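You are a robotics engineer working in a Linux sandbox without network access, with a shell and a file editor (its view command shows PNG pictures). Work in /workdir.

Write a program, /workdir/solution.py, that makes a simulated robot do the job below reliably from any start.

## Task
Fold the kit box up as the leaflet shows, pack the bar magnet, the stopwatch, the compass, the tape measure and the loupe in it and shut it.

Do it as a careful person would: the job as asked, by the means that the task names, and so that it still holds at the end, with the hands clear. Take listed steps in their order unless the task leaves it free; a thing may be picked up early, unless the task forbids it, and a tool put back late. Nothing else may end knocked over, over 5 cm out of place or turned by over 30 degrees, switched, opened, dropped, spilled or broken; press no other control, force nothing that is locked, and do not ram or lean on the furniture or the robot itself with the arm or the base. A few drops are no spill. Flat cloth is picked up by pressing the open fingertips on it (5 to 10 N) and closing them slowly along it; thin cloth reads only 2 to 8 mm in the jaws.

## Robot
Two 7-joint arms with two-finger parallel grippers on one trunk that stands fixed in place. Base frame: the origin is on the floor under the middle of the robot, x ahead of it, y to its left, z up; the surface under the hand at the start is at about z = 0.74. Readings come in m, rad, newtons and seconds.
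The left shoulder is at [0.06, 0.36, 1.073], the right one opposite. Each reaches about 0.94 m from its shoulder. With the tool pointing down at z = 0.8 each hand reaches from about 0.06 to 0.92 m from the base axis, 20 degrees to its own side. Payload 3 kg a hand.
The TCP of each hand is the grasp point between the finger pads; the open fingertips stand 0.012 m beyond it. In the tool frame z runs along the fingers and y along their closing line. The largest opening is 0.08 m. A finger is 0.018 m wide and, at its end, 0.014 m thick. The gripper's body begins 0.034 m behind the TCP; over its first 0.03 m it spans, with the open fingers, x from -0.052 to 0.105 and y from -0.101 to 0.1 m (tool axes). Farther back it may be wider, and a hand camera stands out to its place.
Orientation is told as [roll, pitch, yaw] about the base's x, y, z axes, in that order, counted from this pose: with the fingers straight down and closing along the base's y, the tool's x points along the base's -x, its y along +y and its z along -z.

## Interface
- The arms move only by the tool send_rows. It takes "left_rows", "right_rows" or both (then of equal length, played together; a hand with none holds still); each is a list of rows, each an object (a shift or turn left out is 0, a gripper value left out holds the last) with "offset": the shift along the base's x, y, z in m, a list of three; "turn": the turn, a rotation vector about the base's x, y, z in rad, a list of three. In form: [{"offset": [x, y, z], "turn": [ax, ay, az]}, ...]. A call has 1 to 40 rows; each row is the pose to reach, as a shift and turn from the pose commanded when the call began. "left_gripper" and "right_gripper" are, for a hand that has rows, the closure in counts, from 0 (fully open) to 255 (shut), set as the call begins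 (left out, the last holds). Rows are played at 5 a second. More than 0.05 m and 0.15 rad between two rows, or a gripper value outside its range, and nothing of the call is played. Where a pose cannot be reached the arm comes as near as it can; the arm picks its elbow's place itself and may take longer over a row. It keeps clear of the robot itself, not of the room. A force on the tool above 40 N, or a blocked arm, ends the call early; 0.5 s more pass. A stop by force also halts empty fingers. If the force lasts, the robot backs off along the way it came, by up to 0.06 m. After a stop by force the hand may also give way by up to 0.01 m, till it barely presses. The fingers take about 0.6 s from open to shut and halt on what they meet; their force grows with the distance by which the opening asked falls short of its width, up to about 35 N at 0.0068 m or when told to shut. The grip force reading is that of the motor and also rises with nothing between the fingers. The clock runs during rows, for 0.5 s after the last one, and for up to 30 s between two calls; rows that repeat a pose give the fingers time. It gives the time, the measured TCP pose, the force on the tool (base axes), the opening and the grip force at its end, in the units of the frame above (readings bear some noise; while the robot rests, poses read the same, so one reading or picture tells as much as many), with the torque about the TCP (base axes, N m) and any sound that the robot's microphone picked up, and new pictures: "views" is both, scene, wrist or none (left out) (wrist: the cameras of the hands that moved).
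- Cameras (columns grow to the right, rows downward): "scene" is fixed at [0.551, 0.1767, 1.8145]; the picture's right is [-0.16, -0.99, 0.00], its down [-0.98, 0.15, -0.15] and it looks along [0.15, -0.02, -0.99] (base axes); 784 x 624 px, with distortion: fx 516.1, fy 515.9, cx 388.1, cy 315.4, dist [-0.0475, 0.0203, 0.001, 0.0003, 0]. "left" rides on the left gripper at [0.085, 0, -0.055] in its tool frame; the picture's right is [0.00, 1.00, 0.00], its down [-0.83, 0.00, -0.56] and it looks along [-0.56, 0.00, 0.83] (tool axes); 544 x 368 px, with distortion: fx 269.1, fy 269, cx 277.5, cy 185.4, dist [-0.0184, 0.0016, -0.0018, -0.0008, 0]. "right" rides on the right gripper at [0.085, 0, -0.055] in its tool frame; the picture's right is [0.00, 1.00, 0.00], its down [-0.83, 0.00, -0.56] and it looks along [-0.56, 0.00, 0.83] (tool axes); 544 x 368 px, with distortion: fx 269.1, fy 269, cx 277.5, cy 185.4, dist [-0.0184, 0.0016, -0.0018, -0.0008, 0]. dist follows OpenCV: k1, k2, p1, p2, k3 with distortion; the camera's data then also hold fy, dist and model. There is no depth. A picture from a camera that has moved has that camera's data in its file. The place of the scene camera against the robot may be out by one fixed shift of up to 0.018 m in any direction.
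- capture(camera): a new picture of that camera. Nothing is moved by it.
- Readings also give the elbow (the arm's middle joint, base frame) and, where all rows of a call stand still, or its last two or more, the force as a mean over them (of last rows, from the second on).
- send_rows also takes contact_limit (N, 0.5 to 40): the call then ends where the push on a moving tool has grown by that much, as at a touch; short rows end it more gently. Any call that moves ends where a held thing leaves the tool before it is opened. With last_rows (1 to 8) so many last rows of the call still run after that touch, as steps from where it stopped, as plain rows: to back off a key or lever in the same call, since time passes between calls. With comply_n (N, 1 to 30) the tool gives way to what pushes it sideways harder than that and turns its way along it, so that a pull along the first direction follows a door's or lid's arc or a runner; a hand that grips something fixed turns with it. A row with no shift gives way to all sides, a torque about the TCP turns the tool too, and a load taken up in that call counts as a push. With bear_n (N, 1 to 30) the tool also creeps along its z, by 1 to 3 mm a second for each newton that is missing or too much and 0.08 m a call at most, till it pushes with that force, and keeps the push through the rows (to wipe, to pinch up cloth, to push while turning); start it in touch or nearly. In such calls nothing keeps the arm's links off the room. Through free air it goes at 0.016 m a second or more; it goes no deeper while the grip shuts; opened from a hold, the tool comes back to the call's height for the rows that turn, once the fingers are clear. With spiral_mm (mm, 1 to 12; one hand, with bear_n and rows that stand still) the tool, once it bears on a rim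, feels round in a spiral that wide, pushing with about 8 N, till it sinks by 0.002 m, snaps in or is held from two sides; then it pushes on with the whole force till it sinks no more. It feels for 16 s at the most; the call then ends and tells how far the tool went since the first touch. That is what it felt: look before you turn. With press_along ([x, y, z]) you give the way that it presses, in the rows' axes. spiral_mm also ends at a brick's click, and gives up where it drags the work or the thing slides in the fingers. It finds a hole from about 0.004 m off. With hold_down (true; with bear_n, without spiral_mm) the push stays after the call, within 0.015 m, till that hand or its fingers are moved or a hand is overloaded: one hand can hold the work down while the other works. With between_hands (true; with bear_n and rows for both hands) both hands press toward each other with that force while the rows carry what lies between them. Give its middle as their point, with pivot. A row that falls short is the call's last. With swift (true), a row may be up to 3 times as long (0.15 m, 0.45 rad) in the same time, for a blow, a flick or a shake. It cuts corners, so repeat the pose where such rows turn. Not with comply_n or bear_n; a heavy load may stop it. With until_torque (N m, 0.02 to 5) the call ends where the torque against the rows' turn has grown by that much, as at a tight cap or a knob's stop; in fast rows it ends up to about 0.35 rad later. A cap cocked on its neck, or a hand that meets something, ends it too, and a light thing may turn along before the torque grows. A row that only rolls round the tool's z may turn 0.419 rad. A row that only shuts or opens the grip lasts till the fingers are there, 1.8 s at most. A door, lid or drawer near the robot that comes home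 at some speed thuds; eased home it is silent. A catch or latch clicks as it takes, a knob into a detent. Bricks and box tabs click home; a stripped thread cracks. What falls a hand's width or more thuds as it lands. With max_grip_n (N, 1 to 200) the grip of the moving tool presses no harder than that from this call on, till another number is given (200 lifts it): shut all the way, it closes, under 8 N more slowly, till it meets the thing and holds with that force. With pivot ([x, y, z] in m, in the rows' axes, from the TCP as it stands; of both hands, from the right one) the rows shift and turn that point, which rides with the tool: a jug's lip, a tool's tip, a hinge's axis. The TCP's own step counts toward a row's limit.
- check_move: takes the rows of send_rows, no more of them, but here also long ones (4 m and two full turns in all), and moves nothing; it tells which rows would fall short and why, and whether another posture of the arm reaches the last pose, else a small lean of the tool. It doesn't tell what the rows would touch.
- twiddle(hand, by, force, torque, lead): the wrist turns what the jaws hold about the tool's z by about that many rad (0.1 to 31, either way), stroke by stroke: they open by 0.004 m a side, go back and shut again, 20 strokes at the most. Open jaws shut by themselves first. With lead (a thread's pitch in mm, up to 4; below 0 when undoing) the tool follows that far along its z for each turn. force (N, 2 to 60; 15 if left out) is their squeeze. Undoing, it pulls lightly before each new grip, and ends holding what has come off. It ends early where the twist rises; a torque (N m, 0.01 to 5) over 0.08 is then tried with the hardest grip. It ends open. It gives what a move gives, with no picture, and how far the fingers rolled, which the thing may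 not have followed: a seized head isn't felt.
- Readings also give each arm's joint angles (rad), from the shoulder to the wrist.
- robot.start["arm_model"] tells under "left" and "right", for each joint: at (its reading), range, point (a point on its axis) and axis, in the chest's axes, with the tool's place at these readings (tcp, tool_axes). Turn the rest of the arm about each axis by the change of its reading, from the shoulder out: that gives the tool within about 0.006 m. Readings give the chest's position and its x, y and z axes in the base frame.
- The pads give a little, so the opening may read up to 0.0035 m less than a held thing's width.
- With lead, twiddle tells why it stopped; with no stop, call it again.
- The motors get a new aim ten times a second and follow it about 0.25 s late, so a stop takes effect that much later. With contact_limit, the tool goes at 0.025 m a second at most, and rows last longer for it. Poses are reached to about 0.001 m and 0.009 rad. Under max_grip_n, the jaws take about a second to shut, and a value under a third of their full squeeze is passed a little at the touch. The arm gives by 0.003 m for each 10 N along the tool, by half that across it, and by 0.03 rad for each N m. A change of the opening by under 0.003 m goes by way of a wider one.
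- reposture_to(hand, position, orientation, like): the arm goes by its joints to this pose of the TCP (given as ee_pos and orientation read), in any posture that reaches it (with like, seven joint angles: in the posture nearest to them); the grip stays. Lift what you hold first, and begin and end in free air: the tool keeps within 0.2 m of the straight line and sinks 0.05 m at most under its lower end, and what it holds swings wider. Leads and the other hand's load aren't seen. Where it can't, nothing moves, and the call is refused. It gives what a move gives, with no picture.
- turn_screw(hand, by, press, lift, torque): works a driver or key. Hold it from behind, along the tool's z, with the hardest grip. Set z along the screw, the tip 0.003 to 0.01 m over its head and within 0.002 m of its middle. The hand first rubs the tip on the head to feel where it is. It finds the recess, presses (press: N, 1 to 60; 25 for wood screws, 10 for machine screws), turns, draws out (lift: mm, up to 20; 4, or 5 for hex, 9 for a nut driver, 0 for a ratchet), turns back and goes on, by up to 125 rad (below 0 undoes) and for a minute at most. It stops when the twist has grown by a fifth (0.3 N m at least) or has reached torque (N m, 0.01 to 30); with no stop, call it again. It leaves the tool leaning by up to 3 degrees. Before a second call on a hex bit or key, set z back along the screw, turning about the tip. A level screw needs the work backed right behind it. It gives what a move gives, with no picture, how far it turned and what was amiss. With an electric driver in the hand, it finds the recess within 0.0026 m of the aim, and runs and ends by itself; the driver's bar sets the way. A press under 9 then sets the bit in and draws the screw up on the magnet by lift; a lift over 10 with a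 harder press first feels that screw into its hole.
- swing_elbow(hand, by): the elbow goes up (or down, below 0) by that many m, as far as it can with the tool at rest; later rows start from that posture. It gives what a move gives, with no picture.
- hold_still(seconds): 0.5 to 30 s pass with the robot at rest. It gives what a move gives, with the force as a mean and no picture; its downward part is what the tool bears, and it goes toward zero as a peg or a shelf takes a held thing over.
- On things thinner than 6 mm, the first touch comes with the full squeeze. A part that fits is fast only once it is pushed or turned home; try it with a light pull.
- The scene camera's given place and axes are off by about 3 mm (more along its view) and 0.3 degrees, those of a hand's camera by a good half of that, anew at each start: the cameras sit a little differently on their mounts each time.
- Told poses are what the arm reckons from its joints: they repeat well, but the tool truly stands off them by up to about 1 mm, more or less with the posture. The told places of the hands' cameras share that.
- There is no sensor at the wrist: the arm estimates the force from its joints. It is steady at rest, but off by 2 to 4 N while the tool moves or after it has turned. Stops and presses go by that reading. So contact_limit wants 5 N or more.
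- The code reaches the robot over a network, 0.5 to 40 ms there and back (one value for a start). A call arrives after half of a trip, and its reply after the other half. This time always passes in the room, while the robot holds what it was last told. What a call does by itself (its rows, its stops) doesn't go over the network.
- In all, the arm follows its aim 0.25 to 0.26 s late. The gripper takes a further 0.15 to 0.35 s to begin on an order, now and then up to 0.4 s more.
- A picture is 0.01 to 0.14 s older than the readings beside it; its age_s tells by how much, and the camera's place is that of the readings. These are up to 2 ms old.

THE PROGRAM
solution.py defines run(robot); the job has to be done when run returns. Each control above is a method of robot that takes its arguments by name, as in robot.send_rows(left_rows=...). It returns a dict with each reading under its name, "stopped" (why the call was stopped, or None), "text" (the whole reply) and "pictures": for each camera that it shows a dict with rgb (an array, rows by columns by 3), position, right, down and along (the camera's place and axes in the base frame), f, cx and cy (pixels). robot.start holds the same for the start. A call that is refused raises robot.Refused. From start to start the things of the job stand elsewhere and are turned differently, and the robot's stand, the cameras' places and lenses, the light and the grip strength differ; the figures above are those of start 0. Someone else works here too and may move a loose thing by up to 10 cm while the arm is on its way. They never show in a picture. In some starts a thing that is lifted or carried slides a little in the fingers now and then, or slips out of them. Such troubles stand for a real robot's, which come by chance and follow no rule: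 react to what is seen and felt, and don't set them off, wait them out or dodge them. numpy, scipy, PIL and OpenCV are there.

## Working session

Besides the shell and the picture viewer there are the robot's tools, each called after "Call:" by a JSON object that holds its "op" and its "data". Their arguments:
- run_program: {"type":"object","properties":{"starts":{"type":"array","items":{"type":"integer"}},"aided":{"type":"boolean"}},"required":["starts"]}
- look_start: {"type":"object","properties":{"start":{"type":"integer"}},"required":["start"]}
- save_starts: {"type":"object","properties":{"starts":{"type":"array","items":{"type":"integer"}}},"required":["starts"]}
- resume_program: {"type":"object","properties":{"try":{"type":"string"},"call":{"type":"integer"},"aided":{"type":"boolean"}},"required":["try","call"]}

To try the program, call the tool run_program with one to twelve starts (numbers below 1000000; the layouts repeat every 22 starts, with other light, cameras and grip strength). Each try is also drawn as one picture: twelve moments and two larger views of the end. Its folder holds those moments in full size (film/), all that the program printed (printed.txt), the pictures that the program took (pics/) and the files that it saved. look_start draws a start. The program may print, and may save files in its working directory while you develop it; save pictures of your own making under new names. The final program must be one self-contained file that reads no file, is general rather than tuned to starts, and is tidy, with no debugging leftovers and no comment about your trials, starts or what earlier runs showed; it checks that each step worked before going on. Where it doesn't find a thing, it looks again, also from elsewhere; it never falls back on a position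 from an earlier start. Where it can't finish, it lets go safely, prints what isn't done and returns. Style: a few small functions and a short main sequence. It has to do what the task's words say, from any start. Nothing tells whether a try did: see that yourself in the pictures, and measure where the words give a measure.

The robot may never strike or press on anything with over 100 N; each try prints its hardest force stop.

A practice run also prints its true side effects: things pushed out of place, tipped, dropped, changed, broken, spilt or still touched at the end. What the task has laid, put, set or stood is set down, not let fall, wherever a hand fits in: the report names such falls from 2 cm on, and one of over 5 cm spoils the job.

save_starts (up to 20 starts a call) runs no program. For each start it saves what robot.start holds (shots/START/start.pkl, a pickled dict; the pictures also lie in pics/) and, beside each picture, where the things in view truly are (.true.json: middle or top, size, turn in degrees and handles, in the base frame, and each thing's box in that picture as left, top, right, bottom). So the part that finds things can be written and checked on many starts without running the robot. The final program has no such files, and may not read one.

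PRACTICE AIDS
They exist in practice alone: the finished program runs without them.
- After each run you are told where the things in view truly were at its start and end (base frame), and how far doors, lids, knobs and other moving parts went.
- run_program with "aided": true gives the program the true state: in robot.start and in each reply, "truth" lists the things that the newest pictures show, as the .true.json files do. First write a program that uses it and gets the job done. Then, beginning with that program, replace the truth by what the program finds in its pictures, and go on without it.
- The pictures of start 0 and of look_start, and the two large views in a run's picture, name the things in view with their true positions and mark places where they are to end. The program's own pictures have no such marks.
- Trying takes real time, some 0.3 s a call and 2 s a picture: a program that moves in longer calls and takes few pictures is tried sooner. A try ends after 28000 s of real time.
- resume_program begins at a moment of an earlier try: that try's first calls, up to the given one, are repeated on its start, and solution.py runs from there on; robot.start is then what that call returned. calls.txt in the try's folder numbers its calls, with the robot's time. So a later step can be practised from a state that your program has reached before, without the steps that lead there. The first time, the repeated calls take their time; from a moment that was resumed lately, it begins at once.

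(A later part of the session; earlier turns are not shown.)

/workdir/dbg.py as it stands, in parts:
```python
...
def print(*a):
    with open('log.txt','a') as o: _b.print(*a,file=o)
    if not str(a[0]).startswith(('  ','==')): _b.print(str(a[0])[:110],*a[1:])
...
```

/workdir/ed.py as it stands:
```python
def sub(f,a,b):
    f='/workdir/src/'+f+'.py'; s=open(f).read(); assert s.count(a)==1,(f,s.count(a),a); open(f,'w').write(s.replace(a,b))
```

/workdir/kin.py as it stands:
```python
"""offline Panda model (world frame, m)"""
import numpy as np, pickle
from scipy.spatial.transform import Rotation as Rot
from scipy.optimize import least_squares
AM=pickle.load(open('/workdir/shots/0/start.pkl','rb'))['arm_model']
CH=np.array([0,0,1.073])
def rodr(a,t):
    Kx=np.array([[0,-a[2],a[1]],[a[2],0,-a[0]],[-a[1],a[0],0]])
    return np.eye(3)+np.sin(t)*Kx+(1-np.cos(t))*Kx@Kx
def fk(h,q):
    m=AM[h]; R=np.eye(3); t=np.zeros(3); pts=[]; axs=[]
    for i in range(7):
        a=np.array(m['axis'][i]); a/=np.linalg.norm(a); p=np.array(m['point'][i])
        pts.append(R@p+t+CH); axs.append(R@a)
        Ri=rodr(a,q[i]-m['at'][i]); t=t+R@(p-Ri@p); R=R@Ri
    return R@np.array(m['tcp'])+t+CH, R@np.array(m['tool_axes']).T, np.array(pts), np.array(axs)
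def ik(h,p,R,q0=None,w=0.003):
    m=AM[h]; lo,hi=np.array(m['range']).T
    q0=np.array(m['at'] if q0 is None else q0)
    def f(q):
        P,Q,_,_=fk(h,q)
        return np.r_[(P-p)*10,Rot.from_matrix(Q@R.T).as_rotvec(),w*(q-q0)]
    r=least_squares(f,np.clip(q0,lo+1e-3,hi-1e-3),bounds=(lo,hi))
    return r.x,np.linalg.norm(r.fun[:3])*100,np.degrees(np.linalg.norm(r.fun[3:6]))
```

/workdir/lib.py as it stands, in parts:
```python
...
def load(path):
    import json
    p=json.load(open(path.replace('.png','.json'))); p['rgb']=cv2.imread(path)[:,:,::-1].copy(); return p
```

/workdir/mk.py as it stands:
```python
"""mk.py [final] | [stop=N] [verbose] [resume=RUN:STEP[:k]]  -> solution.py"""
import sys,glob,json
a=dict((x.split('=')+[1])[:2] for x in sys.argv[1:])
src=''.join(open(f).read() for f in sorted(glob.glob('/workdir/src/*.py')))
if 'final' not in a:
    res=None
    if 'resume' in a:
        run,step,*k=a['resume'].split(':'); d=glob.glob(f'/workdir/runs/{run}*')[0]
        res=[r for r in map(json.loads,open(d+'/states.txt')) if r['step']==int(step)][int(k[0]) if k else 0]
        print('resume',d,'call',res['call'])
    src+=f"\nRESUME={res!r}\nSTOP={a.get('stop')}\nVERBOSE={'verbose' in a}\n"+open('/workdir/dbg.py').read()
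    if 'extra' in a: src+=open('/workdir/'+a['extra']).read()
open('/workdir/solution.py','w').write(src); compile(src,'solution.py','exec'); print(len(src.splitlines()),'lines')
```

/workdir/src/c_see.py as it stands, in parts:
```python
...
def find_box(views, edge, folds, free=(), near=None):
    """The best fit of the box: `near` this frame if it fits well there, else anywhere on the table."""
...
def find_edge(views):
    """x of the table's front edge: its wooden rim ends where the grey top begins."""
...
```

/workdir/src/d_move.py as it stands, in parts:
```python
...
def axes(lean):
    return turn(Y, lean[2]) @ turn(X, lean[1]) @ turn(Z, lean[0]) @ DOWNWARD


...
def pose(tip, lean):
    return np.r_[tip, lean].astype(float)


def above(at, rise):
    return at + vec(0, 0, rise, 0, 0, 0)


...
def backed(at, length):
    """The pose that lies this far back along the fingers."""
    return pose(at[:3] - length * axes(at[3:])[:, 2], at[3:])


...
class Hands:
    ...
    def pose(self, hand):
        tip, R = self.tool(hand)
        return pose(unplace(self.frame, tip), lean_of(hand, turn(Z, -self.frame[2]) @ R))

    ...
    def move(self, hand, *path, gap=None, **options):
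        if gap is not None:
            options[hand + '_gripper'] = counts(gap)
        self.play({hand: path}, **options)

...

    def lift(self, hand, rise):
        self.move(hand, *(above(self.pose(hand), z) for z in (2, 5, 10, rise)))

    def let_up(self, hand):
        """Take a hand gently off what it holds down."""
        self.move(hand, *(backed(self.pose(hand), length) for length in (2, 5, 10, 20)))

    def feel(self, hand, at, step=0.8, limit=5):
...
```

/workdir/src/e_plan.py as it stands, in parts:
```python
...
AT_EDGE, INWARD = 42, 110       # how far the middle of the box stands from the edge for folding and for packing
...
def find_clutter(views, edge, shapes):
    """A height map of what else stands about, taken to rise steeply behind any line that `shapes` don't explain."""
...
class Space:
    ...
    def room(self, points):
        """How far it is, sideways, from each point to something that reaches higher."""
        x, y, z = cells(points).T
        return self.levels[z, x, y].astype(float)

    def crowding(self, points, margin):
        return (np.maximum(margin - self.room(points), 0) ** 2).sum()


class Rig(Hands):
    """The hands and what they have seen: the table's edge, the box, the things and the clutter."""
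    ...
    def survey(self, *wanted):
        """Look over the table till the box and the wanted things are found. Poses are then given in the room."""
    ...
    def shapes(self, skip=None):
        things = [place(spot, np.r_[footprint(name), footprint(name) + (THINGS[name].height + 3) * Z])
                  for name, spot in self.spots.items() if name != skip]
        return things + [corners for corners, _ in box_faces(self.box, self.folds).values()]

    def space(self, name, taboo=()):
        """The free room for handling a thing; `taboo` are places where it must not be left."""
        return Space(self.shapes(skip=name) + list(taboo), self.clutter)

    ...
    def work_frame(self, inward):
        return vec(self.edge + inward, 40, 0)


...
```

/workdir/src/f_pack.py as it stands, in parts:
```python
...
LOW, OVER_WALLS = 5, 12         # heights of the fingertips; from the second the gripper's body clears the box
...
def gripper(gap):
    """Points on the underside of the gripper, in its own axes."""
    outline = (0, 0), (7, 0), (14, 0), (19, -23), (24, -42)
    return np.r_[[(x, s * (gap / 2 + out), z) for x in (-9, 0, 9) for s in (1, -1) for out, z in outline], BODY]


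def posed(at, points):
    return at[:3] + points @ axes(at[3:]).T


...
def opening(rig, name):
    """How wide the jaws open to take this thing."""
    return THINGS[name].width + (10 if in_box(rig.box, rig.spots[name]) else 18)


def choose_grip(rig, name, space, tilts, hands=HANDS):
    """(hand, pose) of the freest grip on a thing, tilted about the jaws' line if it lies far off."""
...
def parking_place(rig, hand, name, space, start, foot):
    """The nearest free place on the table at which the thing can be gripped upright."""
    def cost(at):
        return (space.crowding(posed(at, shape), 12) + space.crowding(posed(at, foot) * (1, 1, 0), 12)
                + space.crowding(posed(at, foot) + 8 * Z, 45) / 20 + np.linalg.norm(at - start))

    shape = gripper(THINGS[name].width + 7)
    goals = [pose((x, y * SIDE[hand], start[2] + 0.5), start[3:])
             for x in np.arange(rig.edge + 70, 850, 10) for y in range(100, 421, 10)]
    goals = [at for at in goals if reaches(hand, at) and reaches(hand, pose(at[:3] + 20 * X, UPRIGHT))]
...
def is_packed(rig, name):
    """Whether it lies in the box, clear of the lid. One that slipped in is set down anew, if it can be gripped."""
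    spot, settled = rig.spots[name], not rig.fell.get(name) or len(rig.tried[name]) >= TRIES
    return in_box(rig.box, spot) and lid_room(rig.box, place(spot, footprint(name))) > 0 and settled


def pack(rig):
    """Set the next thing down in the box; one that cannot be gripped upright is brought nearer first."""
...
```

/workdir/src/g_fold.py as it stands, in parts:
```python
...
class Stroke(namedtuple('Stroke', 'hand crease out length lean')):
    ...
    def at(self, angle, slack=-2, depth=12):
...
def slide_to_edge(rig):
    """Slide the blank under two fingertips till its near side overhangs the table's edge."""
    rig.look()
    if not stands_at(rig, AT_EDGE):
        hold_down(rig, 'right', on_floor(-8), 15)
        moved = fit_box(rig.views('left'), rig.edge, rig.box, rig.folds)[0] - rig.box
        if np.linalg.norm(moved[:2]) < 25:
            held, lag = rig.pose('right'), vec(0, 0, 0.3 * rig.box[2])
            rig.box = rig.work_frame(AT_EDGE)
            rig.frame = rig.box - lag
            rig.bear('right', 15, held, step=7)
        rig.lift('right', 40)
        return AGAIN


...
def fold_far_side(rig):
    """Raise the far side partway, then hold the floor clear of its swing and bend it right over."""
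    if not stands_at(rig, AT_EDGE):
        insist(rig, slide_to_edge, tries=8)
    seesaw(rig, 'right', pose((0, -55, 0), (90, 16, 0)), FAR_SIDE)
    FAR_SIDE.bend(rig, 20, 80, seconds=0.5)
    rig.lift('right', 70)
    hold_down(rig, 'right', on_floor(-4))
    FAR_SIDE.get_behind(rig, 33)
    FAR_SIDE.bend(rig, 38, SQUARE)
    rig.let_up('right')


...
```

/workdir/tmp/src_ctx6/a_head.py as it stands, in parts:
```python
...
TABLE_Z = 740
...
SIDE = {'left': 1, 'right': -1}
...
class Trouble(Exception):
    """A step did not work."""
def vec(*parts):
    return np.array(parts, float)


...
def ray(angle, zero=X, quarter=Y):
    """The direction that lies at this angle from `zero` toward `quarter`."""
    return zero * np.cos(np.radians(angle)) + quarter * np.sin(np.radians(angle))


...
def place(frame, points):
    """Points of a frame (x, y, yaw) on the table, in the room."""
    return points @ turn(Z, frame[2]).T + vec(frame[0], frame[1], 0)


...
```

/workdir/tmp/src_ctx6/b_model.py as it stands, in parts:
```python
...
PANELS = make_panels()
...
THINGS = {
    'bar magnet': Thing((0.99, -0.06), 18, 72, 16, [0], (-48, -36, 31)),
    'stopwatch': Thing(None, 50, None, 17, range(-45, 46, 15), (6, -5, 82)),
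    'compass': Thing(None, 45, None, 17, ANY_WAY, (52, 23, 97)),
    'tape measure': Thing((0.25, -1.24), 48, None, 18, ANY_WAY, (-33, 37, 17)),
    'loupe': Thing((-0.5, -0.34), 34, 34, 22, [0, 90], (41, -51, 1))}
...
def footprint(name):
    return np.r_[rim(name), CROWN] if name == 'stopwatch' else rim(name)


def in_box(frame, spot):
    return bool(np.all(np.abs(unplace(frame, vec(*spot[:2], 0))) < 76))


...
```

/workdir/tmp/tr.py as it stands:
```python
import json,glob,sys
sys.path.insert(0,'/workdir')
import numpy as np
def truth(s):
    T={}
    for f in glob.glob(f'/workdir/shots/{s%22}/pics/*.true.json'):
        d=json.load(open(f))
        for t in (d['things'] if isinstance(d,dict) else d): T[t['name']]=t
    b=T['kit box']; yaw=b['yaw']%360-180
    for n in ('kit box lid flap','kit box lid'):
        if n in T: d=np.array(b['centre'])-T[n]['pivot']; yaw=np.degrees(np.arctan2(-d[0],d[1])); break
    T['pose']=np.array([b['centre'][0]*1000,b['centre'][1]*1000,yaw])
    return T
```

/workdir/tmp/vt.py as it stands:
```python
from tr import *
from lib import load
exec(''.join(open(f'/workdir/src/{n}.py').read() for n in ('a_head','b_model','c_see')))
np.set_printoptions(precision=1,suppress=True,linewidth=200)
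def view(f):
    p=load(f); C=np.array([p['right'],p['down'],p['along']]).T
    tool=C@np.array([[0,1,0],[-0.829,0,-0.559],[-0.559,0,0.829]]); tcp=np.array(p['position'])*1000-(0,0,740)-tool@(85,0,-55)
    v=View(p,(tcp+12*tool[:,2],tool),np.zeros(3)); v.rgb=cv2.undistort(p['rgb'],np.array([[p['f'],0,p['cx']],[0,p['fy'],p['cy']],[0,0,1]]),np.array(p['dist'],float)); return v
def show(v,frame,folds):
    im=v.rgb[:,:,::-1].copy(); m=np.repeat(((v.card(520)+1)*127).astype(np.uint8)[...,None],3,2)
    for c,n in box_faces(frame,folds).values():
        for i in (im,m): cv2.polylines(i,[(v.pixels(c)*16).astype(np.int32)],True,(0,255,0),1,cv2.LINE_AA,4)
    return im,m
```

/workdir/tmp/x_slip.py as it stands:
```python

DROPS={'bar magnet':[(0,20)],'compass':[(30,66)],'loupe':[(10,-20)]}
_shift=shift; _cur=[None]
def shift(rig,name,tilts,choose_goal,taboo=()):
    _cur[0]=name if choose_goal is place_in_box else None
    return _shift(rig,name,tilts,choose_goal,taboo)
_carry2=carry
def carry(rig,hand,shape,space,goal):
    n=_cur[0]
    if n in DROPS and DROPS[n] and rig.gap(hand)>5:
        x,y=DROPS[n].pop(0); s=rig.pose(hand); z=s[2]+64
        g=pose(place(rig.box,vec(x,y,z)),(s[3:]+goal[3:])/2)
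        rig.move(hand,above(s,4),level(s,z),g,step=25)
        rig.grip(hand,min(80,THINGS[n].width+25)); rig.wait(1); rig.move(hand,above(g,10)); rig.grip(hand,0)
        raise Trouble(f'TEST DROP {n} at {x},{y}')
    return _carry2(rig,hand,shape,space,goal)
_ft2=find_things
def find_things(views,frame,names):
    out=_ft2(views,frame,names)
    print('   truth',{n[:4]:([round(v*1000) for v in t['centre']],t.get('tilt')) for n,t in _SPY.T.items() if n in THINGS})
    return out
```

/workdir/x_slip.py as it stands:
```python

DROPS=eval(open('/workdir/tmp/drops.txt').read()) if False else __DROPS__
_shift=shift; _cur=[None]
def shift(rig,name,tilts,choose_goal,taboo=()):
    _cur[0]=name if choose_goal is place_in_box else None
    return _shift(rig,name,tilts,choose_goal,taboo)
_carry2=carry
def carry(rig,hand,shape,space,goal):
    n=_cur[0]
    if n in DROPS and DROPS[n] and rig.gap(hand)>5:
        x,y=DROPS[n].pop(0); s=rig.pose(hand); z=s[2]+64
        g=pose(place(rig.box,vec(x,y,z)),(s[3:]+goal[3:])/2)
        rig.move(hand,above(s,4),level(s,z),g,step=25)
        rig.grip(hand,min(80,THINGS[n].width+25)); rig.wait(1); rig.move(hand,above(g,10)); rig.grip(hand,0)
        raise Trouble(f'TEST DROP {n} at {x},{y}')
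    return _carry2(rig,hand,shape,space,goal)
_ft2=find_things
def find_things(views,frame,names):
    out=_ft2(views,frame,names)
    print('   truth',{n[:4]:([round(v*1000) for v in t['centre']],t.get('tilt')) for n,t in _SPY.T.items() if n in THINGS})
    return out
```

```bash
cd /workdir && python3 - <<'EOF'
import re
from ed import sub
sub('d_move','''    def lift(self, hand, rise):
        self.move(hand, *(above(self.pose(hand), z) for z in (2, 5, 10, rise)))

    def let_up(self, hand):
        """Take a hand gently off what it holds down."""
        self.move(hand, *(backed(self.pose(hand), length) for length in (2, 5, 10, 20)))
''','''    def lift(self, hand, rise=30):
        """Take a hand straight up, gently at first."""
        self.move(hand, *(above(self.pose(hand), z) for z in (2, 5, 10, rise)))
''')
f='src/g_fold.py'; s=open(f).read(); print(s.count('let_up')); open(f,'w').write(s.replace('rig.let_up(','rig.lift('))
sub('f_pack','''    def cost(at):
        return (space.crowding(posed(at, shape), 12) + space.crowding(posed(at, foot) * (1, 1, 0), 12)
                + space.crowding(posed(at, foot) + 8 * Z, 45) / 20 + np.linalg.norm(at - start))

    shape = gripper(THINGS[name].width + 7)
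''','''    def cost(at):
        upright = pose(at[:3] * (1, 1, 0) + LOW * Z, (at[3], 0, 0))
        taken = np.r_[posed(at, shape), posed(upright, shape), posed(at, foot) * (1, 1, 0)]
        return space.crowding(taken, 12) + space.crowding(posed(at, foot) + 8 * Z, 45) / 20 + np.linalg.norm(at - start)

    shape = gripper(THINGS[name].width + 18)
''')
EOF
grep -n let_up *.py src/*.py | grep -v solution; cd tmp; python3 t11.py | tail -9; cat ../iksim.py | head -50; nproc
```

```text
5
427_left [628.4  36.6   0.6] [776.3 415.6 -12. ] left [ 776.3  415.6    5.  -102.     0.     0. ] 0.0
  inbox [580.8   0.1  12.  -58.4   0.    0. ]
  park [ 776.3  415.6    7.8 -102.6   17.6   -3.9] [ 767.   400.     8.3 -102.6   17.6   -3.9]
447_left [628.1  35.8   0.1] [777.9 417.8 -11. ] left [ 777.9  417.8    5.  -101.     0.     0. ] 0.0
  inbox [580.1  -0.3  12.  -58.9   0.    0. ]
  park [ 777.9  417.8    7.8 -101.6   17.7   -3.5] [ 767.   400.     8.3 -101.6   17.7   -3.5]
507_left [628.1  35.8   0.3] [776.7 419.1 -10. ] left [ 776.7  419.1    5.  -100.     0.     0. ] 0.0
  inbox [580.3  -0.5  12.  -58.7   0.    0. ]
  park [ 776.7  419.1    7.8 -100.5   17.7   -3.2] [ 767.   400.     8.3 -100.5   17.7   -3.2]
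from kin import *
def jac(h,q):
    P,Q,pts,axs=fk(h,q); return P,Q,np.r_[np.cross(axs,P-pts).T,axs.T],pts[3]
def track(h,q,p,R,n=4,lam=0.02,rw=1.0,k=0.0,qr=None,it=3):
    """go to pose in n substeps; returns q, max |elbow y|"""
    lo,hi=np.array(AM[h]['range']).T; P0,Q0,_,_=jac(h,q); d=Rot.from_matrix(R@Q0.T).as_rotvec(); em=0
    W=np.array([1,1,1,rw,rw,rw])
    for s in range(1,n+1):
        pt=P0+(p-P0)*s/n; Rt=Rot.from_rotvec(d*s/n).as_matrix()@Q0
        for _ in range(it):
            P,Q,J,el=jac(h,q); e=np.r_[pt-P,Rot.from_matrix(Rt@Q.T).as_rotvec()]*W; J=J*W[:,None]
            Ji=J.T@np.linalg.inv(J@J.T+lam**2*np.eye(6)); dq=Ji@e
            if k: dq+=k*(np.eye(7)-Ji@J)@(qr-q)
            q=np.clip(q+np.clip(dq,-.3,.3),lo,hi)
        em=max(em,abs(el[1]))
    return q,em
def rows(h,q,rs,**kw):
    P0,Q0,_,_=jac(h,q); em=0
    for r in rs:
        q,e=track(h,q,P0+r['offset'],Rot.from_rotvec(r.get('turn',[0,0,0])).as_matrix()@Q0,**kw); em=max(em,e)
    return q,em
if __name__=='__main__':
    import json
    np.set_printoptions(precision=2,suppress=True,linewidth=200)
    T=[json.loads(l) for l in open('/workdir/runs/051_start123/trace.txt')]
    C=[(h,a,b) for a,b in zip(T,T[1:]) for h in ('left','right') if b['k']=='send_rows' and h+'_rows' in b['kw'] and 'contact_limit' not in b['kw'] and 'bear_n' not in b['kw'] and b['n']<300 and np.abs(np.subtract(a[h+'_joint angles'],b[h+'_joint angles'])).max()>0.3]
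    print(len(C))
    for kw in (dict(n=1,lam=.01),dict(n=2,lam=.003),dict(n=2,lam=.01),dict(n=2,lam=.03,it=8),dict(n=2,lam=.01,rw=.3)):
        E=[]
        for h,a,b in C:
            q,_=rows(h,np.array(a[h+'_joint angles']),b['kw'][h+'_rows'],**kw); E.append(np.abs(q-b[h+'_joint angles']).max())
        E=np.array(E); print(kw,np.percentile(E,[50,75,90,97,100]),[C[i][2]['n'] for i in np.argsort(-E)[:6]])
2
```

```bash
cd /workdir/tmp && cat > fuzz.py <<'EOF'
import os; os.environ['OMP_NUM_THREADS']=os.environ['OPENBLAS_NUM_THREADS']='1'
import sys,glob,pickle,collections; sys.path.insert(0,'/workdir')
exec(open('/workdir/tmp/vt.py').read())
exec(''.join(open(f'/workdir/src/{n}.py').read() for n in ('d_move','e_plan','f_pack')))
import kin
cv2.setNumThreads(1)
from multiprocessing import Pool
def layout(d):
    c='/workdir/tmp/lay_'+os.path.basename(d)+'.pkl'
    if os.path.exists(c): return pickle.load(open(c,'rb'))
    al=[a for a in sorted(glob.glob(d+'/pics/*_left.png')+glob.glob(d+'/pics/*_right.png')) if not os.path.basename(a).startswith('000')]
    vs=[view(al[6]),view(al[7])]
    e=find_edge(vs); fr=find_box(vs,e,{})[0]; sp=find_things(vs,fr,THINGS)
    class R: spots=sp; box=fr; folds={}
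    out=e,fr,sp,find_clutter(vs,e,Rig.shapes(R)); pickle.dump(out,open(c,'wb')); return out
class Rb: start={}
def ikok(hand,first,*rest):
    at=rest[-1]; R=axes(at[3:]); p=(at[:3]-12*R[:,2]+TABLE_Z*Z)/1000
    _,e,a=kin.ik(hand,p,R,[.35,.6,-.15,1.6,.1,1,np.clip(-.8*0+np.radians(-at[3])*-1*0,-3.6,2)]); 
    if e>1.5 or a>1:
        for q7 in (-2.5,1.5):
            _,e,a=kin.ik(hand,p,R,[.35,.6,-.15,1.6,.1,1,q7])
            if e<1.5 and a<1: break
    return e<1.5 and a<1
LOG=[]
def shift(rig,name,tilts,choose_goal,taboo=()):
    space=rig.space(name,taboo); hand,at=choose_grip(rig,name,space,tilts)
    if hand is None: raise Trouble('out of reach')
    rig.tried[name].append(at[3])
    foot=place((*at[:2],rig.spots[name][2]),footprint(name)); foot=(foot-at[:3])@axes(at[3:])
    goal=choose_goal(rig,hand,name,space,at,foot)
    LOG.append((choose_goal.__name__[:4],hand[0],at.round().tolist(),int(space.room(posed(at,gripper(opening(rig,name)))).min()),goal[:2].round().tolist(),int(space.room(posed(goal,gripper(THINGS[name].width+7))).min())))
    if np.linalg.norm((goal-at)[:2])>10: rig.tried[name].clear()
    rig.spots[name]=vec(*goal[:2],rig.spots[name][2]+goal[3]-at[3])
    if choose_goal is place_in_box and is_packed(rig,name): raise StopIteration
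def one(a):
    d,seed=a; r=np.random.default_rng(seed); rig=Rig(Rb)
    rig.edge,_,sp,rig.clutter=layout(d); rig.spots=dict(sp)
    if len(sp)<5: return None
    rig.box=rig.work_frame(INWARD); rig.folds={k:89 for k in PANELS if k not in('floor','back','lid')}; rig.folds['back']=5
    rig.survey=lambda *a:None; rig.can_reach=ikok; rig.pose=lambda h:pose((590,250*SIDE[h],340),(0,0,0))
    k=r.integers(5); names=list(THINGS); name=names[k]
    for n in names[:k]: rig.spots[n]=vec(*place(rig.box,vec(*THINGS[n].slot[:2],0))[:2],THINGS[n].slot[2])
    space=rig.space(name)
    for _ in range(100):
        s=sp[name]+vec(*(r.uniform(60,100)*ray(r.uniform(0,360)))[:2],r.uniform(-30,30)); f=place(s,footprint(name))
        if space.room(f).min()>8 and f[:,0].min()>rig.edge+10 and not in_box(rig.box,s): break
    else: return None
    rig.spots[name]=s; LOG.clear(); res='loop'
    for _ in range(5):
        try: pack(rig)
        except StopIteration: res='ok'; break
        except Trouble as t: res=str(t); break
    if res=='ok' and min(min(l[3],l[5]) for l in LOG)<1: res='touch'
    return os.path.basename(d),seed,name,s.round().tolist(),res,list(LOG)
if __name__=='__main__':
    ds=sorted(glob.glob('/workdir/runs/059_start*')+glob.glob('/workdir/runs/052_start*')+glob.glob('/workdir/runs/048_start*'))
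    with Pool(2) as p:
        p.map(layout,ds)
        n=int(sys.argv[1]); out=[o for o in p.map(one,[(ds[i%len(ds)],i) for i in range(n)],4) if o]
    pickle.dump(out,open('fuzz.pkl','wb'))
    print(collections.Counter((o[4],len(o[5])) for o in out))
    for o in [o for o in out if o[4]!='ok'][:40]: print(*o[:5],o[5][:2])
EOF
time python3 fuzz.py 240
```

```text
Counter({('ok', 1): 180, ('ok', 2): 47, ('out of reach', 0): 9, ('touch', 2): 4})
059_start142 22 tape measure [955.0, 372.0, 39.0] out of reach []
059_start137 41 tape measure [987.0, 333.0, 4.0] out of reach []
052_start123 56 stopwatch [985.0, -285.0, 121.0] out of reach []
048_start128 79 bar magnet [801.0, 315.0, -24.0] touch [('park', 'l', [801.0, 315.0, 16.0, -119.0, 33.0, -16.0], 0, [770.0, 320.0], 30), ('plac', 'l', [770.0, 320.0, 5.0, -114.0, 0.0, 0.0], 20, [582.0, 4.0], 6)]
048_start123 98 stopwatch [1008.0, -237.0, 95.0] out of reach []
048_start122 121 stopwatch [956.0, -329.0, 425.0] out of reach []
059_start143 143 loupe [584.0, -302.0, 53.0] touch [('park', 'r', [584.0, -302.0, 16.0, -31.0, 21.0, 30.0], 0, [588.0, -360.0], 48), ('plac', 'r', [588.0, -360.0, 5.0, 53.0, 0.0, 0.0], 18, [670.0, -11.0], 6)]
052_start123 176 stopwatch [984.0, -305.0, 130.0] out of reach []
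052_start123 200 bar magnet [860.0, 360.0, -25.0] touch [('park', 'l', [860.0, 360.0, 13.0, -116.0, 16.0, -8.0], 0, [808.0, 390.0], 12), ('plac', 'l', [808.0, 390.0, 5.0, -115.0, 0.0, 0.0], 12, [580.0, 4.0], 6)]
052_start131 203 stopwatch [989.0, -263.0, 395.0] out of reach []
052_start135 207 bar magnet [811.0, 256.0, -6.0] touch [('park', 'l', [811.0, 256.0, 16.0, -98.0, 36.0, -5.0], 0, [780.0, 260.0], 28), ('plac', 'l', [780.0, 260.0, 5.0, -96.0, 0.0, 0.0], 22, [582.0, 4.0], 6)]
052_start135 231 stopwatch [948.0, -185.0, 439.0] out of reach []
059_start142 238 tape measure [987.0, 309.0, 36.0] out of reach []
real	3m53.537s
user	7m28.270s
sys	0m8.452s
```

```bash
cd /workdir/tmp && cat > t12.py <<'EOF'
import sys,glob,os; sys.path.insert(0,'/workdir')
exec(open('/workdir/tmp/vt.py').read())
for d,name in (('059_start136','stopwatch'),('059_start140','loupe'),('052_start133','stopwatch')):
    last=None; print(d)
    for f in sorted(glob.glob(f'/workdir/runs/{d}/pics/*_right.png'))[1:]:
        if 60<int(os.path.basename(f)[:3])<330: continue
        s=find_things([view(f)],vec(629,40,0),[name]).get(name)
        if s is not None and (last is None or np.linalg.norm((s-last)[:2])>12): print('  ',os.path.basename(f),s); last=s
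EOF
python3 t12.py; grep -l "no longer\|missed" ../runs/*/printed.txt | tr '\n' ' '
```

```text
059_start136
   006_right.png [ 867.5 -348.5  414. ]
   342_right.png [ 542.  -277.9  270. ]
   367_right.png [ 867.5 -348.4  414. ]
   408_right.png [ 816.6 -406.4  414. ]
   414_right.png [ 847.6 -471.9  411. ]
   443_right.png [ 817.1 -416.6  411. ]
   464_right.png [632.9  35.  447. ]
   510_right.png [ 948.5 -216.2  384. ]
   523_right.png [632.8  38.3 447. ]
   577_right.png [533.8 -76.3 273. ]
059_start140
   006_right.png [ 606.7 -324.7   36. ]
   357_right.png [ 609. -343.   33.]
   467_right.png [ 559.2 -395.4   34. ]
052_start133
   006_right.png [ 885.2 -330.6  108. ]
   338_right.png [496.8  61.8 360. ]
   350_right.png [ 885.3 -330.7  108. ]
   390_right.png [ 814.5 -271.1  111. ]
   409_right.png [646.2  29.7 432. ]
   476_right.png [ 889.9 -175.4  345. ]
   490_right.png [648.8  32.6 432. ]
   544_right.png [539.1 -85.1 264. ]
../runs/043_start114/printed.txt ../runs/047_start117/printed.txt ../runs/047_start119/printed.txt ../runs/051_start125/printed.txt ../runs/051_start127/printed.txt ../runs/052_start133/printed.txt ../runs/054_start130/printed.txt ../runs/059_start136/printed.txt ../runs/059_start140/printed.txt ../runs/059_start141/printed.txt 
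```

```bash
cd /workdir && cat slip.sh x_flip.py; python3 - <<'EOF'
from ed import sub
sub('f_pack','''    shift(rig, name, range(-36, 37, 9), parking_place, taboo)''','''    shift(rig, name, range(-45, 46, 9), parking_place, taboo)''')
sub('f_pack','''    """Set the next thing down in the box; one that cannot be gripped upright is brought nearer first."""
    rig.survey(*(name for name in THINGS if not is_packed(rig, name)))
    for name in (name for name in THINGS if not is_packed(rig, name)):
''','''    """Set the next thing down in the box; one that cannot be gripped upright is brought into the open first."""
    rig.survey(*unpacked(rig))
    for name in unpacked(rig):
''')
sub('f_pack','''def pack(rig):
''','''def unpacked(rig):
    """The things that are left to pack, in their order; those on which grips keep failing come last."""
    return sorted((name for name in THINGS if not is_packed(rig, name)), key=lambda name: len(rig.tried[name]) // 2)


def pack(rig):
''')
EOF
```

```text
# slip.sh RUN DROPS
sed "s/__DROPS__/$2/; s/eval(open.*if False else //" x_slip.py > tmp/x_slip.py; python3 mk.py verbose resume=$1:12 extra=tmp/x_slip.py

def _flip(rig,hand,name,to):
    for z in (9,22):
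        x,y,_=_truth(rig)[name][0]
        at=pose((x,y,z),(0,0,-27)); rig.move(hand,level(rig.pose(hand),300))
        rig.move(hand,level(at,200)); rig.move(hand,above(at,60),gap=76); rig.feel(hand,at,step=3,limit=8)
        print('gap',rig.grip(hand,0,force=30)); rig.lift(hand,90)
        rig.move(hand,pose((*to,110),(0,0,63))); rig.feel(hand,pose((*to,30),(0,0,63)),step=3,limit=8)
        rig.grip(hand,80); rig.wait(2); rig.move(hand,pose((*to,110),(0,0,63))); rig.move(hand,pose((*to,250),(0,0,0)))
        rig.withdraw(OVER_TABLE[0])
def _truth(rig):
    rig.views('left','right'); T={n:([round(v*1000) for v in t['centre']],t.get('tilt')) for n,t in _SPY.T.items() if n in THINGS}; print('T',_SPY.n,T); return T
def _exp(rig):
    rig.survey(*THINGS); park(rig,'stopwatch'); rig.survey(*THINGS)
    shift(rig,'loupe',[0],place_in_box); rig.withdraw(OVER_TABLE[0])
    _flip(rig,'right','stopwatch',(590,-440)); rig.survey('compass')
    shift(rig,'compass',[0],place_in_box); rig.survey('compass'); choose_grip.__defaults__=(('right',),)
    rig.spots.pop('stopwatch',0)
    shift(rig,'compass',[0],lambda rig,hand,name,space,start,foot: pose((760,-330,10),start[3:])); rig.withdraw(OVER_TABLE[0])
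    _flip(rig,'right','compass',(600,-345))
    T=_truth(rig)
    for hand,name in (('right','compass'),('right','stopwatch')):
        x,y,_=T[name][0]; at=pose((x,y,75),(-45*SIDE[hand],0,0)); rig.move(hand,level(at,240),at); rig.views(hand); rig.withdraw(OVER_TABLE[0])
STEPS=STEPS[:12]+[('exp',_exp,None,1)]
```

```bash
cd /workdir && cat > x_far.py <<'EOF'

def _exp(rig):
    for name,to in (('stopwatch',(964,-370)),('tape measure',(960,380))):
        rig.survey(*THINGS)
        shift(rig,name,[-45,45],lambda rig,hand,name,space,start,foot: pose((*to,start[2]+.5),start[3:]))
    rig.survey(*THINGS)
STEPS=STEPS[:12]+[('exp',_exp,None,1)]+STEPS[12:]
EOF
python3 mk.py resume=052_start130:12 extra=x_far.py && python3 - <<'EOF'
import pickle,numpy as np
e,fr,sp,cl=pickle.load(open('/workdir/tmp/lay_052_start130.pkl','rb')); print(sp)
for y in range(-480,481,60): 
    c=cl[:,(y+620)//2]; print(y, 380+2*np.argmax(c>0) if c.any() else None,end='; ')
EOF
```

```text
resume /workdir/runs/052_start130 call 298
1334 lines
{'bar magnet': array([772.97182201, 354.35095811,  10.        ]), 'stopwatch': array([ 877.9413096 , -348.95496879,   96.        ]), 'compass': array([564.94267757, 273.8385722 , 426.        ]), 'tape measure': array([829.22241618, 312.16726303,  32.        ]), 'loupe': array([ 704.87535839, -368.24730531,   56.        ])}
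-480 None; -420 None; -360 None; -300 None; -240 None; -180 None; -120 None; -60 880; 0 878; 60 880; 120 894; 180 896; 240 910; 300 926; 360 946; 420 1112; 480 None; 
```

```bash
cd /workdir && sed -i "s/,('tape measure',(960,380)))/,)/" x_far.py && python3 mk.py verbose stop=14 resume=052_start130:12 extra=x_far.py
```

```text
resume /workdir/runs/052_start130 call 298
1334 lines
```

Call:
{"op": "resume_program", "data": {"try": "052_start130", "call": 298, "aided": true}}

```text
start 130: the program ran to its end; ended at 868 s after 147 calls; force stops 0; side effects: none; picture: runs/062_start130/film.png
truly, at the start (base frame, m): kit box middle [0.707, 0.058, 0.741], turned -172.0 degrees; bar magnet middle [0.771, 0.351, 0.748], turned -81.0 degrees; kit box inside top [0.707, 0.056, 0.743], turned -172.0 degrees; stopwatch middle [0.885, -0.347, 0.748], turned -85.0 degrees; compass middle [0.563, 0.272, 0.748], turned -89.0 degrees; tape measure middle [0.825, 0.31, 0.749], turned -90.0 degrees; loupe middle [0.705, -0.367, 0.751], turned -36.0 degrees; kit box right lid wing middle [0.635, -0.167, 0.741], turned to 0.0 degrees (shut 90.0, open 0.0); kit box right back ear middle [0.61, -0.063, 0.741], turned to 0.0 degrees (shut 90.0, open 0.0); kit box right front ear middle [0.581, 0.149, 0.741], turned to -0.0 degrees (shut 90.0, open 0.0); kit box right side middle [0.596, 0.042, 0.741], turned to 0.0 degrees (shut 90.0, open 0.0); kit box lid middle [0.735, -0.15, 0.741], turned to 0.0 degrees (shut 90.0, open 0.0); kit box back wall middle [0.721, -0.049, 0.741], turned to -0.0 degrees (shut 90.0, open 0.0); kit box inner wall middle [0.685, 0.221, 0.741], turned to -0.0 degrees (shut 90.0, open 0.0); kit box lid flap middle [0.748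, -0.246, 0.741], turned to 0.0 degrees (shut 90.0, open 0.0); kit box wall top middle [0.689, 0.192, 0.741], turned to -0.0 degrees (shut 90.0, open 0.0)
truly, at the end (base frame, m): kit box middle [0.634, 0.041, 0.741], turned -177.0 degrees; bar magnet middle [0.589, 0.004, 0.751], turned -56.0 degrees; kit box inside top [0.634, 0.039, 0.743], turned -177.0 degrees; stopwatch middle [0.646, 0.034, 0.751], turned -97.0 degrees; compass middle [0.685, 0.066, 0.751], turned -13.0 degrees; tape measure middle [0.6, 0.079, 0.752], turned -109.0 degrees; loupe middle [0.676, -0.01, 0.754], turned 3.0 degrees; kit box lid flap middle [0.647, -0.247, 0.775], turned to 79.2 degrees (shut 90.0, open 0.0); kit box wall top middle [0.63, 0.119, 0.793], turned to 89.3 degrees (shut 90.0, open 0.0); kit box right lid wing middle [0.563, -0.174, 0.769], turned to 92.6 degrees (shut 90.0, open 0.0); kit box front wall middle [0.63, 0.122, 0.767], turned to 89.4 degrees (shut 90.0, open 0.0); kit box inner wall middle [0.63, 0.115, 0.767], turned to 89.9 degrees (shut 90.0, open 0.0); kit box lid middle [0.644, -0.168, 0.75], turned to -1.4 degrees (shut 90.0, open 0.0); kit box left lid wing middle [0.725, -0.166, 0.769], turned to 93.0 degrees (shut 90.0, open 0.0); kit box right back ear middle [0.579, -0.04, 0.767], turned to 90.5 degrees (shut 90.0, open 0.0); kit box right side middle [0.547, 0.037, 0.767], turned to 89.1 degrees (shut 90.0, open 0.0)
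truly, parts that move: kit box right lid wing turns from 90 (shut) to 0 (open) degrees: 0 at the start, 0 to 92.6 on the way, 92.6 at the end; kit box right back ear turns from 90 (shut) to 0 (open) degrees: 0 at the start, 0 to 90.5 on the way, 90.5 at the end; kit box right front ear turns from 90 (shut) to 0 (open) degrees: -0 at the start, -0 to 89.6 on the way, 89.6 at the end; kit box right side turns from 90 (shut) to 0 (open) degrees: 0 at the start, 0 to 89.2 on the way, 89.1 at the end; kit box lid turns from 90 (shut) to 0 (open) degrees: 0 at the start, -1.4 to 0 on the way, -1.4 at the end; kit box back wall turns from 90 (shut) to 0 (open) degrees: -0 at the start, -0 to 4.5 on the way, 4.5 at the end; kit box inner wall turns from 90 (shut) to 0 (open) degrees: -0 at the start, -0 to 89.9 on the way, 89.9 at the end; kit box lid flap turns from 90 (shut) to 0 (open) degrees: 0 at the start, 0 to 79.3 on the way, 79.2 at the end
The box is folded, packed and shut.
END t 868.4 0.349
```

```bash
cd /workdir && grep -v '^  see' runs/062_start130/log.txt | cut -c1-190 | head -64; grep '^  see' runs/062_start130/log.txt | cut -c1-100
```

```text
== 12 exp (call 298, t=0) emax 0.000
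     299 l [590.  250.8 351.6] F[ 0.9 -4.7  2.6] g79.6 | r [ 589.6 -250.4  351.6] F[-1.2 -2.5  0.5] g79.6
  things 304 bar (773,353) e2,2 stop(880,-347) e-5,-0 comp(565,273) e2,1 tape(826,312) e1,2 loup(706,-367) e1,-0
     306 r [ 807.2 -326.   272.5] F[ 3.  -2.7  1.7] g79.6
     307 r [ 871.8 -347.7  249. ] F[ 4.1 -1.3  1.4] g79.6
     308 r [ 872.  -347.3   89. ] F[ 5.9 -1.1  2.9] g79.6
  things 310 stop(878,-348) e-7,-1
     312 r [ 870.  -348.1   89.9] F[ 4.3 -1.8  1.4] g67.6
     313 r [ 869.6 -349.2   20.1] F[1.  0.1 0.7] g67.6
     314 r [ 869.7 -349.1   19.9] F[1.7 0.1 0.3] g47.1
  carry 314 right [ 878.1 -348.2   11.4  184.2    4.3  -44.8] gap 47.1 -> [ 964.  -370.    11.9  184.2    4.3  -44.8] box [ 330.3 -411.5]
     315 r [ 954.8 -370.8   35. ] F[ 0.8  0.6 -0.7] g47.1
   ! 316 send_rows ['right hand out of reach, approached as far as the arm can: row 3 (row 3: the arm is stretched; short by 0.004 m and 0.0 rad)']
     316 r [ 953.7 -370.7   30.1] F[0.8 0.9 0.2] g47.1
   arrived False [ 962.2 -369.8   21.6  184.     4.3  -44.9] gap 47.1
  carry 316 right [ 962.2 -369.8   21.6  184.     4.3  -44.9] gap 47.1 -> [ 878.1 -348.2   11.4  184.2    4.3  -44.8] box [ 244.5 -389.1]
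     317 r [ 869.4 -350.1   35.8] F[ 0.4 -0.2 -0.1] g47.1
     318 r [ 869.3 -348.7   19.9] F[ 1.2  0.5 -0.9] g47.1
     319 r [ 869.4 -348.7   19.9] F[ 1.   0.6 -0.6] g57.2
     320 r [ 869.3 -349.1   88.9] F[ 0.3  0.6 -0.3] g57.2
     321 l [589.7 250.3 351.7] F[ 0.3 -5.3  3. ] g79.6 | r [ 637.1 -277.2  310.7] F[-4.8 -1.1 -0.6] g80.0
     322 l [590.2 249.8 352.7] F[-0.2 -6.4  3.7] g79.6 | r [ 590.4 -250.   352.2] F[-4.9 -0.4 -2. ] g80.0
  things 326 bar (773,353) e2,2 stop(880,-348) e-5,-1 comp(565,274) e2,2 tape(828,311) e3,1 loup(705,-367) e0,-0
== 13 pack the five things (call 326, t=663) emax 0.345
     327 l [590.3 249.8 352.7] F[ 0.5 -6.9  2.8] g79.6 | r [ 589.9 -249.3  352. ] F[-5.6  0.3 -2.1] g80.0
  things 331 bar (773,354) e2,3 stop(880,-348) e-5,-1 comp(565,273) e2,1 tape(831,312) e6,2 loup(706,-367) e1,-0
     334 l [773.  354.6 252.3] F[-0.1 -6.9  3.9] g79.6
     335 l [773.6 354.   87.1] F[-0.4 -6.9  3.3] g79.6
  things 337 bar (772,352) e1,1
     339 l [771.7 351.6  87.3] F[ 0.5 -6.8  3.3] g36.3
     340 l [771.8 351.7  16.6] F[0.  0.2 0.9] g36.3
     341 l [771.9 351.9  16.7] F[ 0.1 -0.8 -0.8] g17.9
  carry 341 left [771.9 351.8   4.7 -81.2  -0.4   0.1] gap 17.9 -> [584.    3.1  12.  -58.7   0.    0. ] box [-48. -36.]
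     342 l [583.6   2.9  84.1] F[ 1.1  1.1 -2.7] g17.9
     343 l [584.5   3.3  23.8] F[-1.3  1.  -1. ] g17.9
     344 l [584.5   3.4  23.8] F[-1.5  0.4  1.2] g24.9
     345 l [584.1   2.9  93.7] F[-1.6 -0.1 -0.3] g24.9
== 13 pack the five things (call 345, t=696) emax 0.367
     346 l [590.  250.5 352.3] F[-1.6 -0.1 -0.7] g79.6 | r [ 589.8 -249.6  352. ] F[-6.6  0.4 -0.3] g80.0
  things 349 bar (586,3) e2,-1 stop(881,-347) e-4,-0 comp(565,273) e2,1 tape(828,310) e3,0 loup(707,-367) e2,-0
     351 r [ 876.3 -348.   251.8] F[-6.4 -0.9 -0.9] g80.0
     352 r [ 878.  -347.    89.5] F[-7.4 -0.2 -0.7] g80.0
  things 354 stop(880,-348) e-5,-1
     356 r [ 876.4 -348.8   89.3] F[-7.  -0.6  0.5] g68.0
     357 r [ 876.8 -348.1   19.3] F[-1.1  1.1 -1. ] g68.0
     358 r [ 877.  -348.6   18.9] F[-0.6  0.3 -0.5] g47.9
  carry 358 right [ 880.7 -348.     7.5    8.9    2.9  -17.8] gap 47.9 -> [ 820.  -350.     8.     8.9    2.9  -17.8] box [ 186.2 -390.6]
     359 r [ 817.  -350.6   38.9] F[ 0.3  1.  -2.9] g47.9
     360 r [ 815.5 -350.3   19.5] F[ 0.8 -0.3  0.7] g47.9
     361 r [ 815.5 -350.2   19.6] F[ 0.6 -0.4  1.4] g56.8
     362 r [ 815.9 -350.9   89. ] F[ 1.3 -0.5 -0.2] g56.8
== 13 pack the five things (call 362, t=725) emax 0.347
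     363 l [590.1 250.4 352.3] F[-0.9  1.7  1.3] g79.6 | r [ 589.4 -249.8  352.6] F[ 1.5 -0.5  1.2] g80.0
  things 366 bar (585,5) e1,1 stop(819,-350) e-4,-1 comp(565,273) e2,1 tape(828,311) e3,1 loup(706,-368) e1,-1
     369 r [ 818.7 -350.2  252.5] F[1.4 0.  0.3] g80.0
     370 r [ 819.5 -350.4   86.6] F[ 2.1 -0.5 -0.2] g80.0
  things 372 stop(819,-350) e-4,-1
     374 r [ 818.4 -349.5   86.9] F[ 2.3 -0.5  1.6] g67.8
     375 r [ 818.7 -349.3   16.8] F[-3.6  0.4 -0.7] g67.8
     376 r [ 819.3 -349.8   16.6] F[-3.3  1.3  0. ] g48.5
  carry 376 right [ 819.3 -349.8    4.6    6.1    0.2   -0.2] gap 48.5 -> [637.2  33.9  12.   -7.6   0.    0. ] box [ 6. -5.]
     377 r [636.2  34.4  83.8] F[-1.2  1.6 -1.7] g48.5
     378 r [637.6  33.6  24. ] F[-1.   2.1 -1.6] g48.5
     379 r [637.7  33.6  24.1] F[-0.6  1.9 -1.8] g57.6
  see 304 elb 0.35 fit 0.99 box [631.   39.3   0.4] err [2.  1.3 0.4] tilt 0  | true 
  see 326 elb 0.34 fit 0.99 box [631.3  39.4   0.3] err [2.3 1.4 0.3] tilt 0  | true 
  see 331 elb 0.34 fit 0.99 box [631.9  39.3   0.3] err [2.9 1.3 0.3] tilt 0  | true 
  see 349 elb 0.35 fit 0.99 box [631.6  39.6   0.3] err [2.6 1.6 0.3] tilt 0  | true 
  see 366 elb 0.35 fit 0.99 box [631.2  38.9   0.4] err [2.2 0.9 0.4] tilt 0  | true 
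  see 385 elb 0.35 fit 0.99 box [631.3  39.3   0.3] err [2.3 1.3 0.3] tilt 0  | true 
  see 405 elb 0.35 fit 0.99 box [630.9  42.3   1.2] err [1.9 1.3 0.2] tilt 0  | true 
  see 425 elb 0.35 fit 0.98 box [629.6  42.5   1.7] err [ 1.6  0.5 -0.3] tilt 0  | true 
  see 445 elb 0.35 fit 0.99 box [635.5  42.    2.7] err [ 1.5  1.  -0.3] tilt 0  | true 
```

```bash
cd /workdir && python3 - <<'EOF'
from ed import sub
sub('f_pack','range(-45, 46, 9), parking_place','range(-36, 37, 9), parking_place')
EOF
grep -A5 '^  carry' runs/062_start130/log.txt | cut -c1-150 | tail -20; for r in 052_start123 052_start129 052_start131 052_start132 052_start134; do echo $r; sed -n '/^== 12/,/^== 13/p' runs/$r/log.txt | grep '^  see' | sed -E 's/.*box (\[[^]]*\]).*/\1/' | tr '\n' ' '; echo; done
```

```text
  carry 395 left [564.6 272.    5.2 -51.3   0.1   0.1] gap 43.5 -> [683.2  64.6  12.   22.3   0.    0. ] box [52. 25.]
     396 l [682.7  64.8  83.9] F[-0.7  2.9 -0.3] g43.5
     397 l [683.4  64.6  23.8] F[-1.6 -2.4  1.2] g43.5
     398 l [683.4  64.6  23.7] F[-1.4 -1.9  2.4] g52.4
     399 l [683.7  64.6  93.7] F[-1.5 -1.6 -0.2] g52.4
== 13 pack the five things (call 399, t=791) emax 0.347
--
  carry 415 left [826.9 309.5   4.9 -52.1   0.1   0. ] gap 46.5 -> [597.1  78.6  12.  -71.8   0.    0. ] box [-33.  37.]
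     416 l [596.8  78.3  84.5] F[-2.   0.5 -1.9] g46.5
     417 l [597.6  79.1  24.1] F[ 2.1  0.2 -0.1] g46.5
     418 l [597.6  79.2  24.1] F[ 3.4  0.  -0.4] g54.5
     419 l [597.4  78.9  93.4] F[ 1.7  1.3 -0.6] g54.5
== 13 pack the five things (call 419, t=826) emax 0.350
--
  carry 435 right [ 705.1 -365.     5.4   54.1   -0.1    0.1] gap 33.6 -> [672.1  -7.3  12.   92.7   0.    0. ] box [ 41. -51.]
     436 r [671.2  -6.8  83.5] F[-0.4 -0.5 -0.2] g33.6
     437 r [672.4  -8.2  23.5] F[-0.6 -0.4  0.5] g33.6
     438 r [672.5  -8.1  23.5] F[-0.4 -0.6  0.3] g41.6
     439 r [672.5  -8.1  94.5] F[1.4 0.  0. ] g41.6
== 13 pack the five things (call 439, t=861) emax 0.349
052_start123
[629.5  38.8   0.5] [627.1  38.4   0.8] [627.   38.3   0.7] [627.2  38.2   0.6] [627.1  39.8   1.1] [624.5  39.6   1.8] [629.9  38.9   2.9] 
052_start129
[631.5  37.8   0.5] [631.4  38.1   0.6] [631.4  38.1   0.6] [631.4  38.    0.7] [631.   37.8   0.7] [631.5  37.9   0.5] [632.   42.4   2. ] [630.9  42.4   2.3] [633.5  42.    2.7] 
052_start131
[629.3  38.    0.3] [629.1  38.2   0.4] [629.3  38.4   0.4] [629.   38.5   0.4] [629.6  42.6   1.7] [628.9  42.4   1.9] [631.4  42.1   2.3] 
052_start132
[630.6  39.7   0.1] [630.7  39.7   0.1] [630.9  39.5   0.1] [630.6  41.3   0.6] [631.   41.4   0.6] [630.6  41.5   0.7] [635.2  40.9   1.4] 
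052_start134
[632.5  40.1  -0.1] [632.4  40.6  -0.1] [632.   40.7  -0.1] [632.3  42.2   0.4] [632.2  42.    0.3] [631.8  42.2   0.5] [637.9  41.    1.5] 
```

```bash
cd /workdir && python3 mk.py final && awk 'length>120{print FILENAME": "FNR}' solution.py; python3 - <<'EOF'
import ast,re
s=open('/workdir/solution.py').read(); t=ast.parse(s)
names=[n.name for n in ast.walk(t) if isinstance(n,(ast.FunctionDef,ast.ClassDef))]+[x.id for n in t.body if isinstance(n,ast.Assign) for tg in n.targets for x in ast.walk(tg) if isinstance(x,ast.Name)]+[a.asname or a.name for n in t.body if isinstance(n,(ast.Import,ast.ImportFrom)) for a in n.names]
print([n for n in names if len(re.findall(r'\b'+n+r'\b',s))<2])
EOF
python3 mock.py | tail -2; python3 mock.py 0.02 3 | tail -3; cp solution.py tmp/sol_063.py
```

```text
1235 lines
['run']
The box is folded, packed and shut.
emax 0.355 mock done 495 870
force
The box is folded, packed and shut.
emax 0.362 mock done 515 868
```

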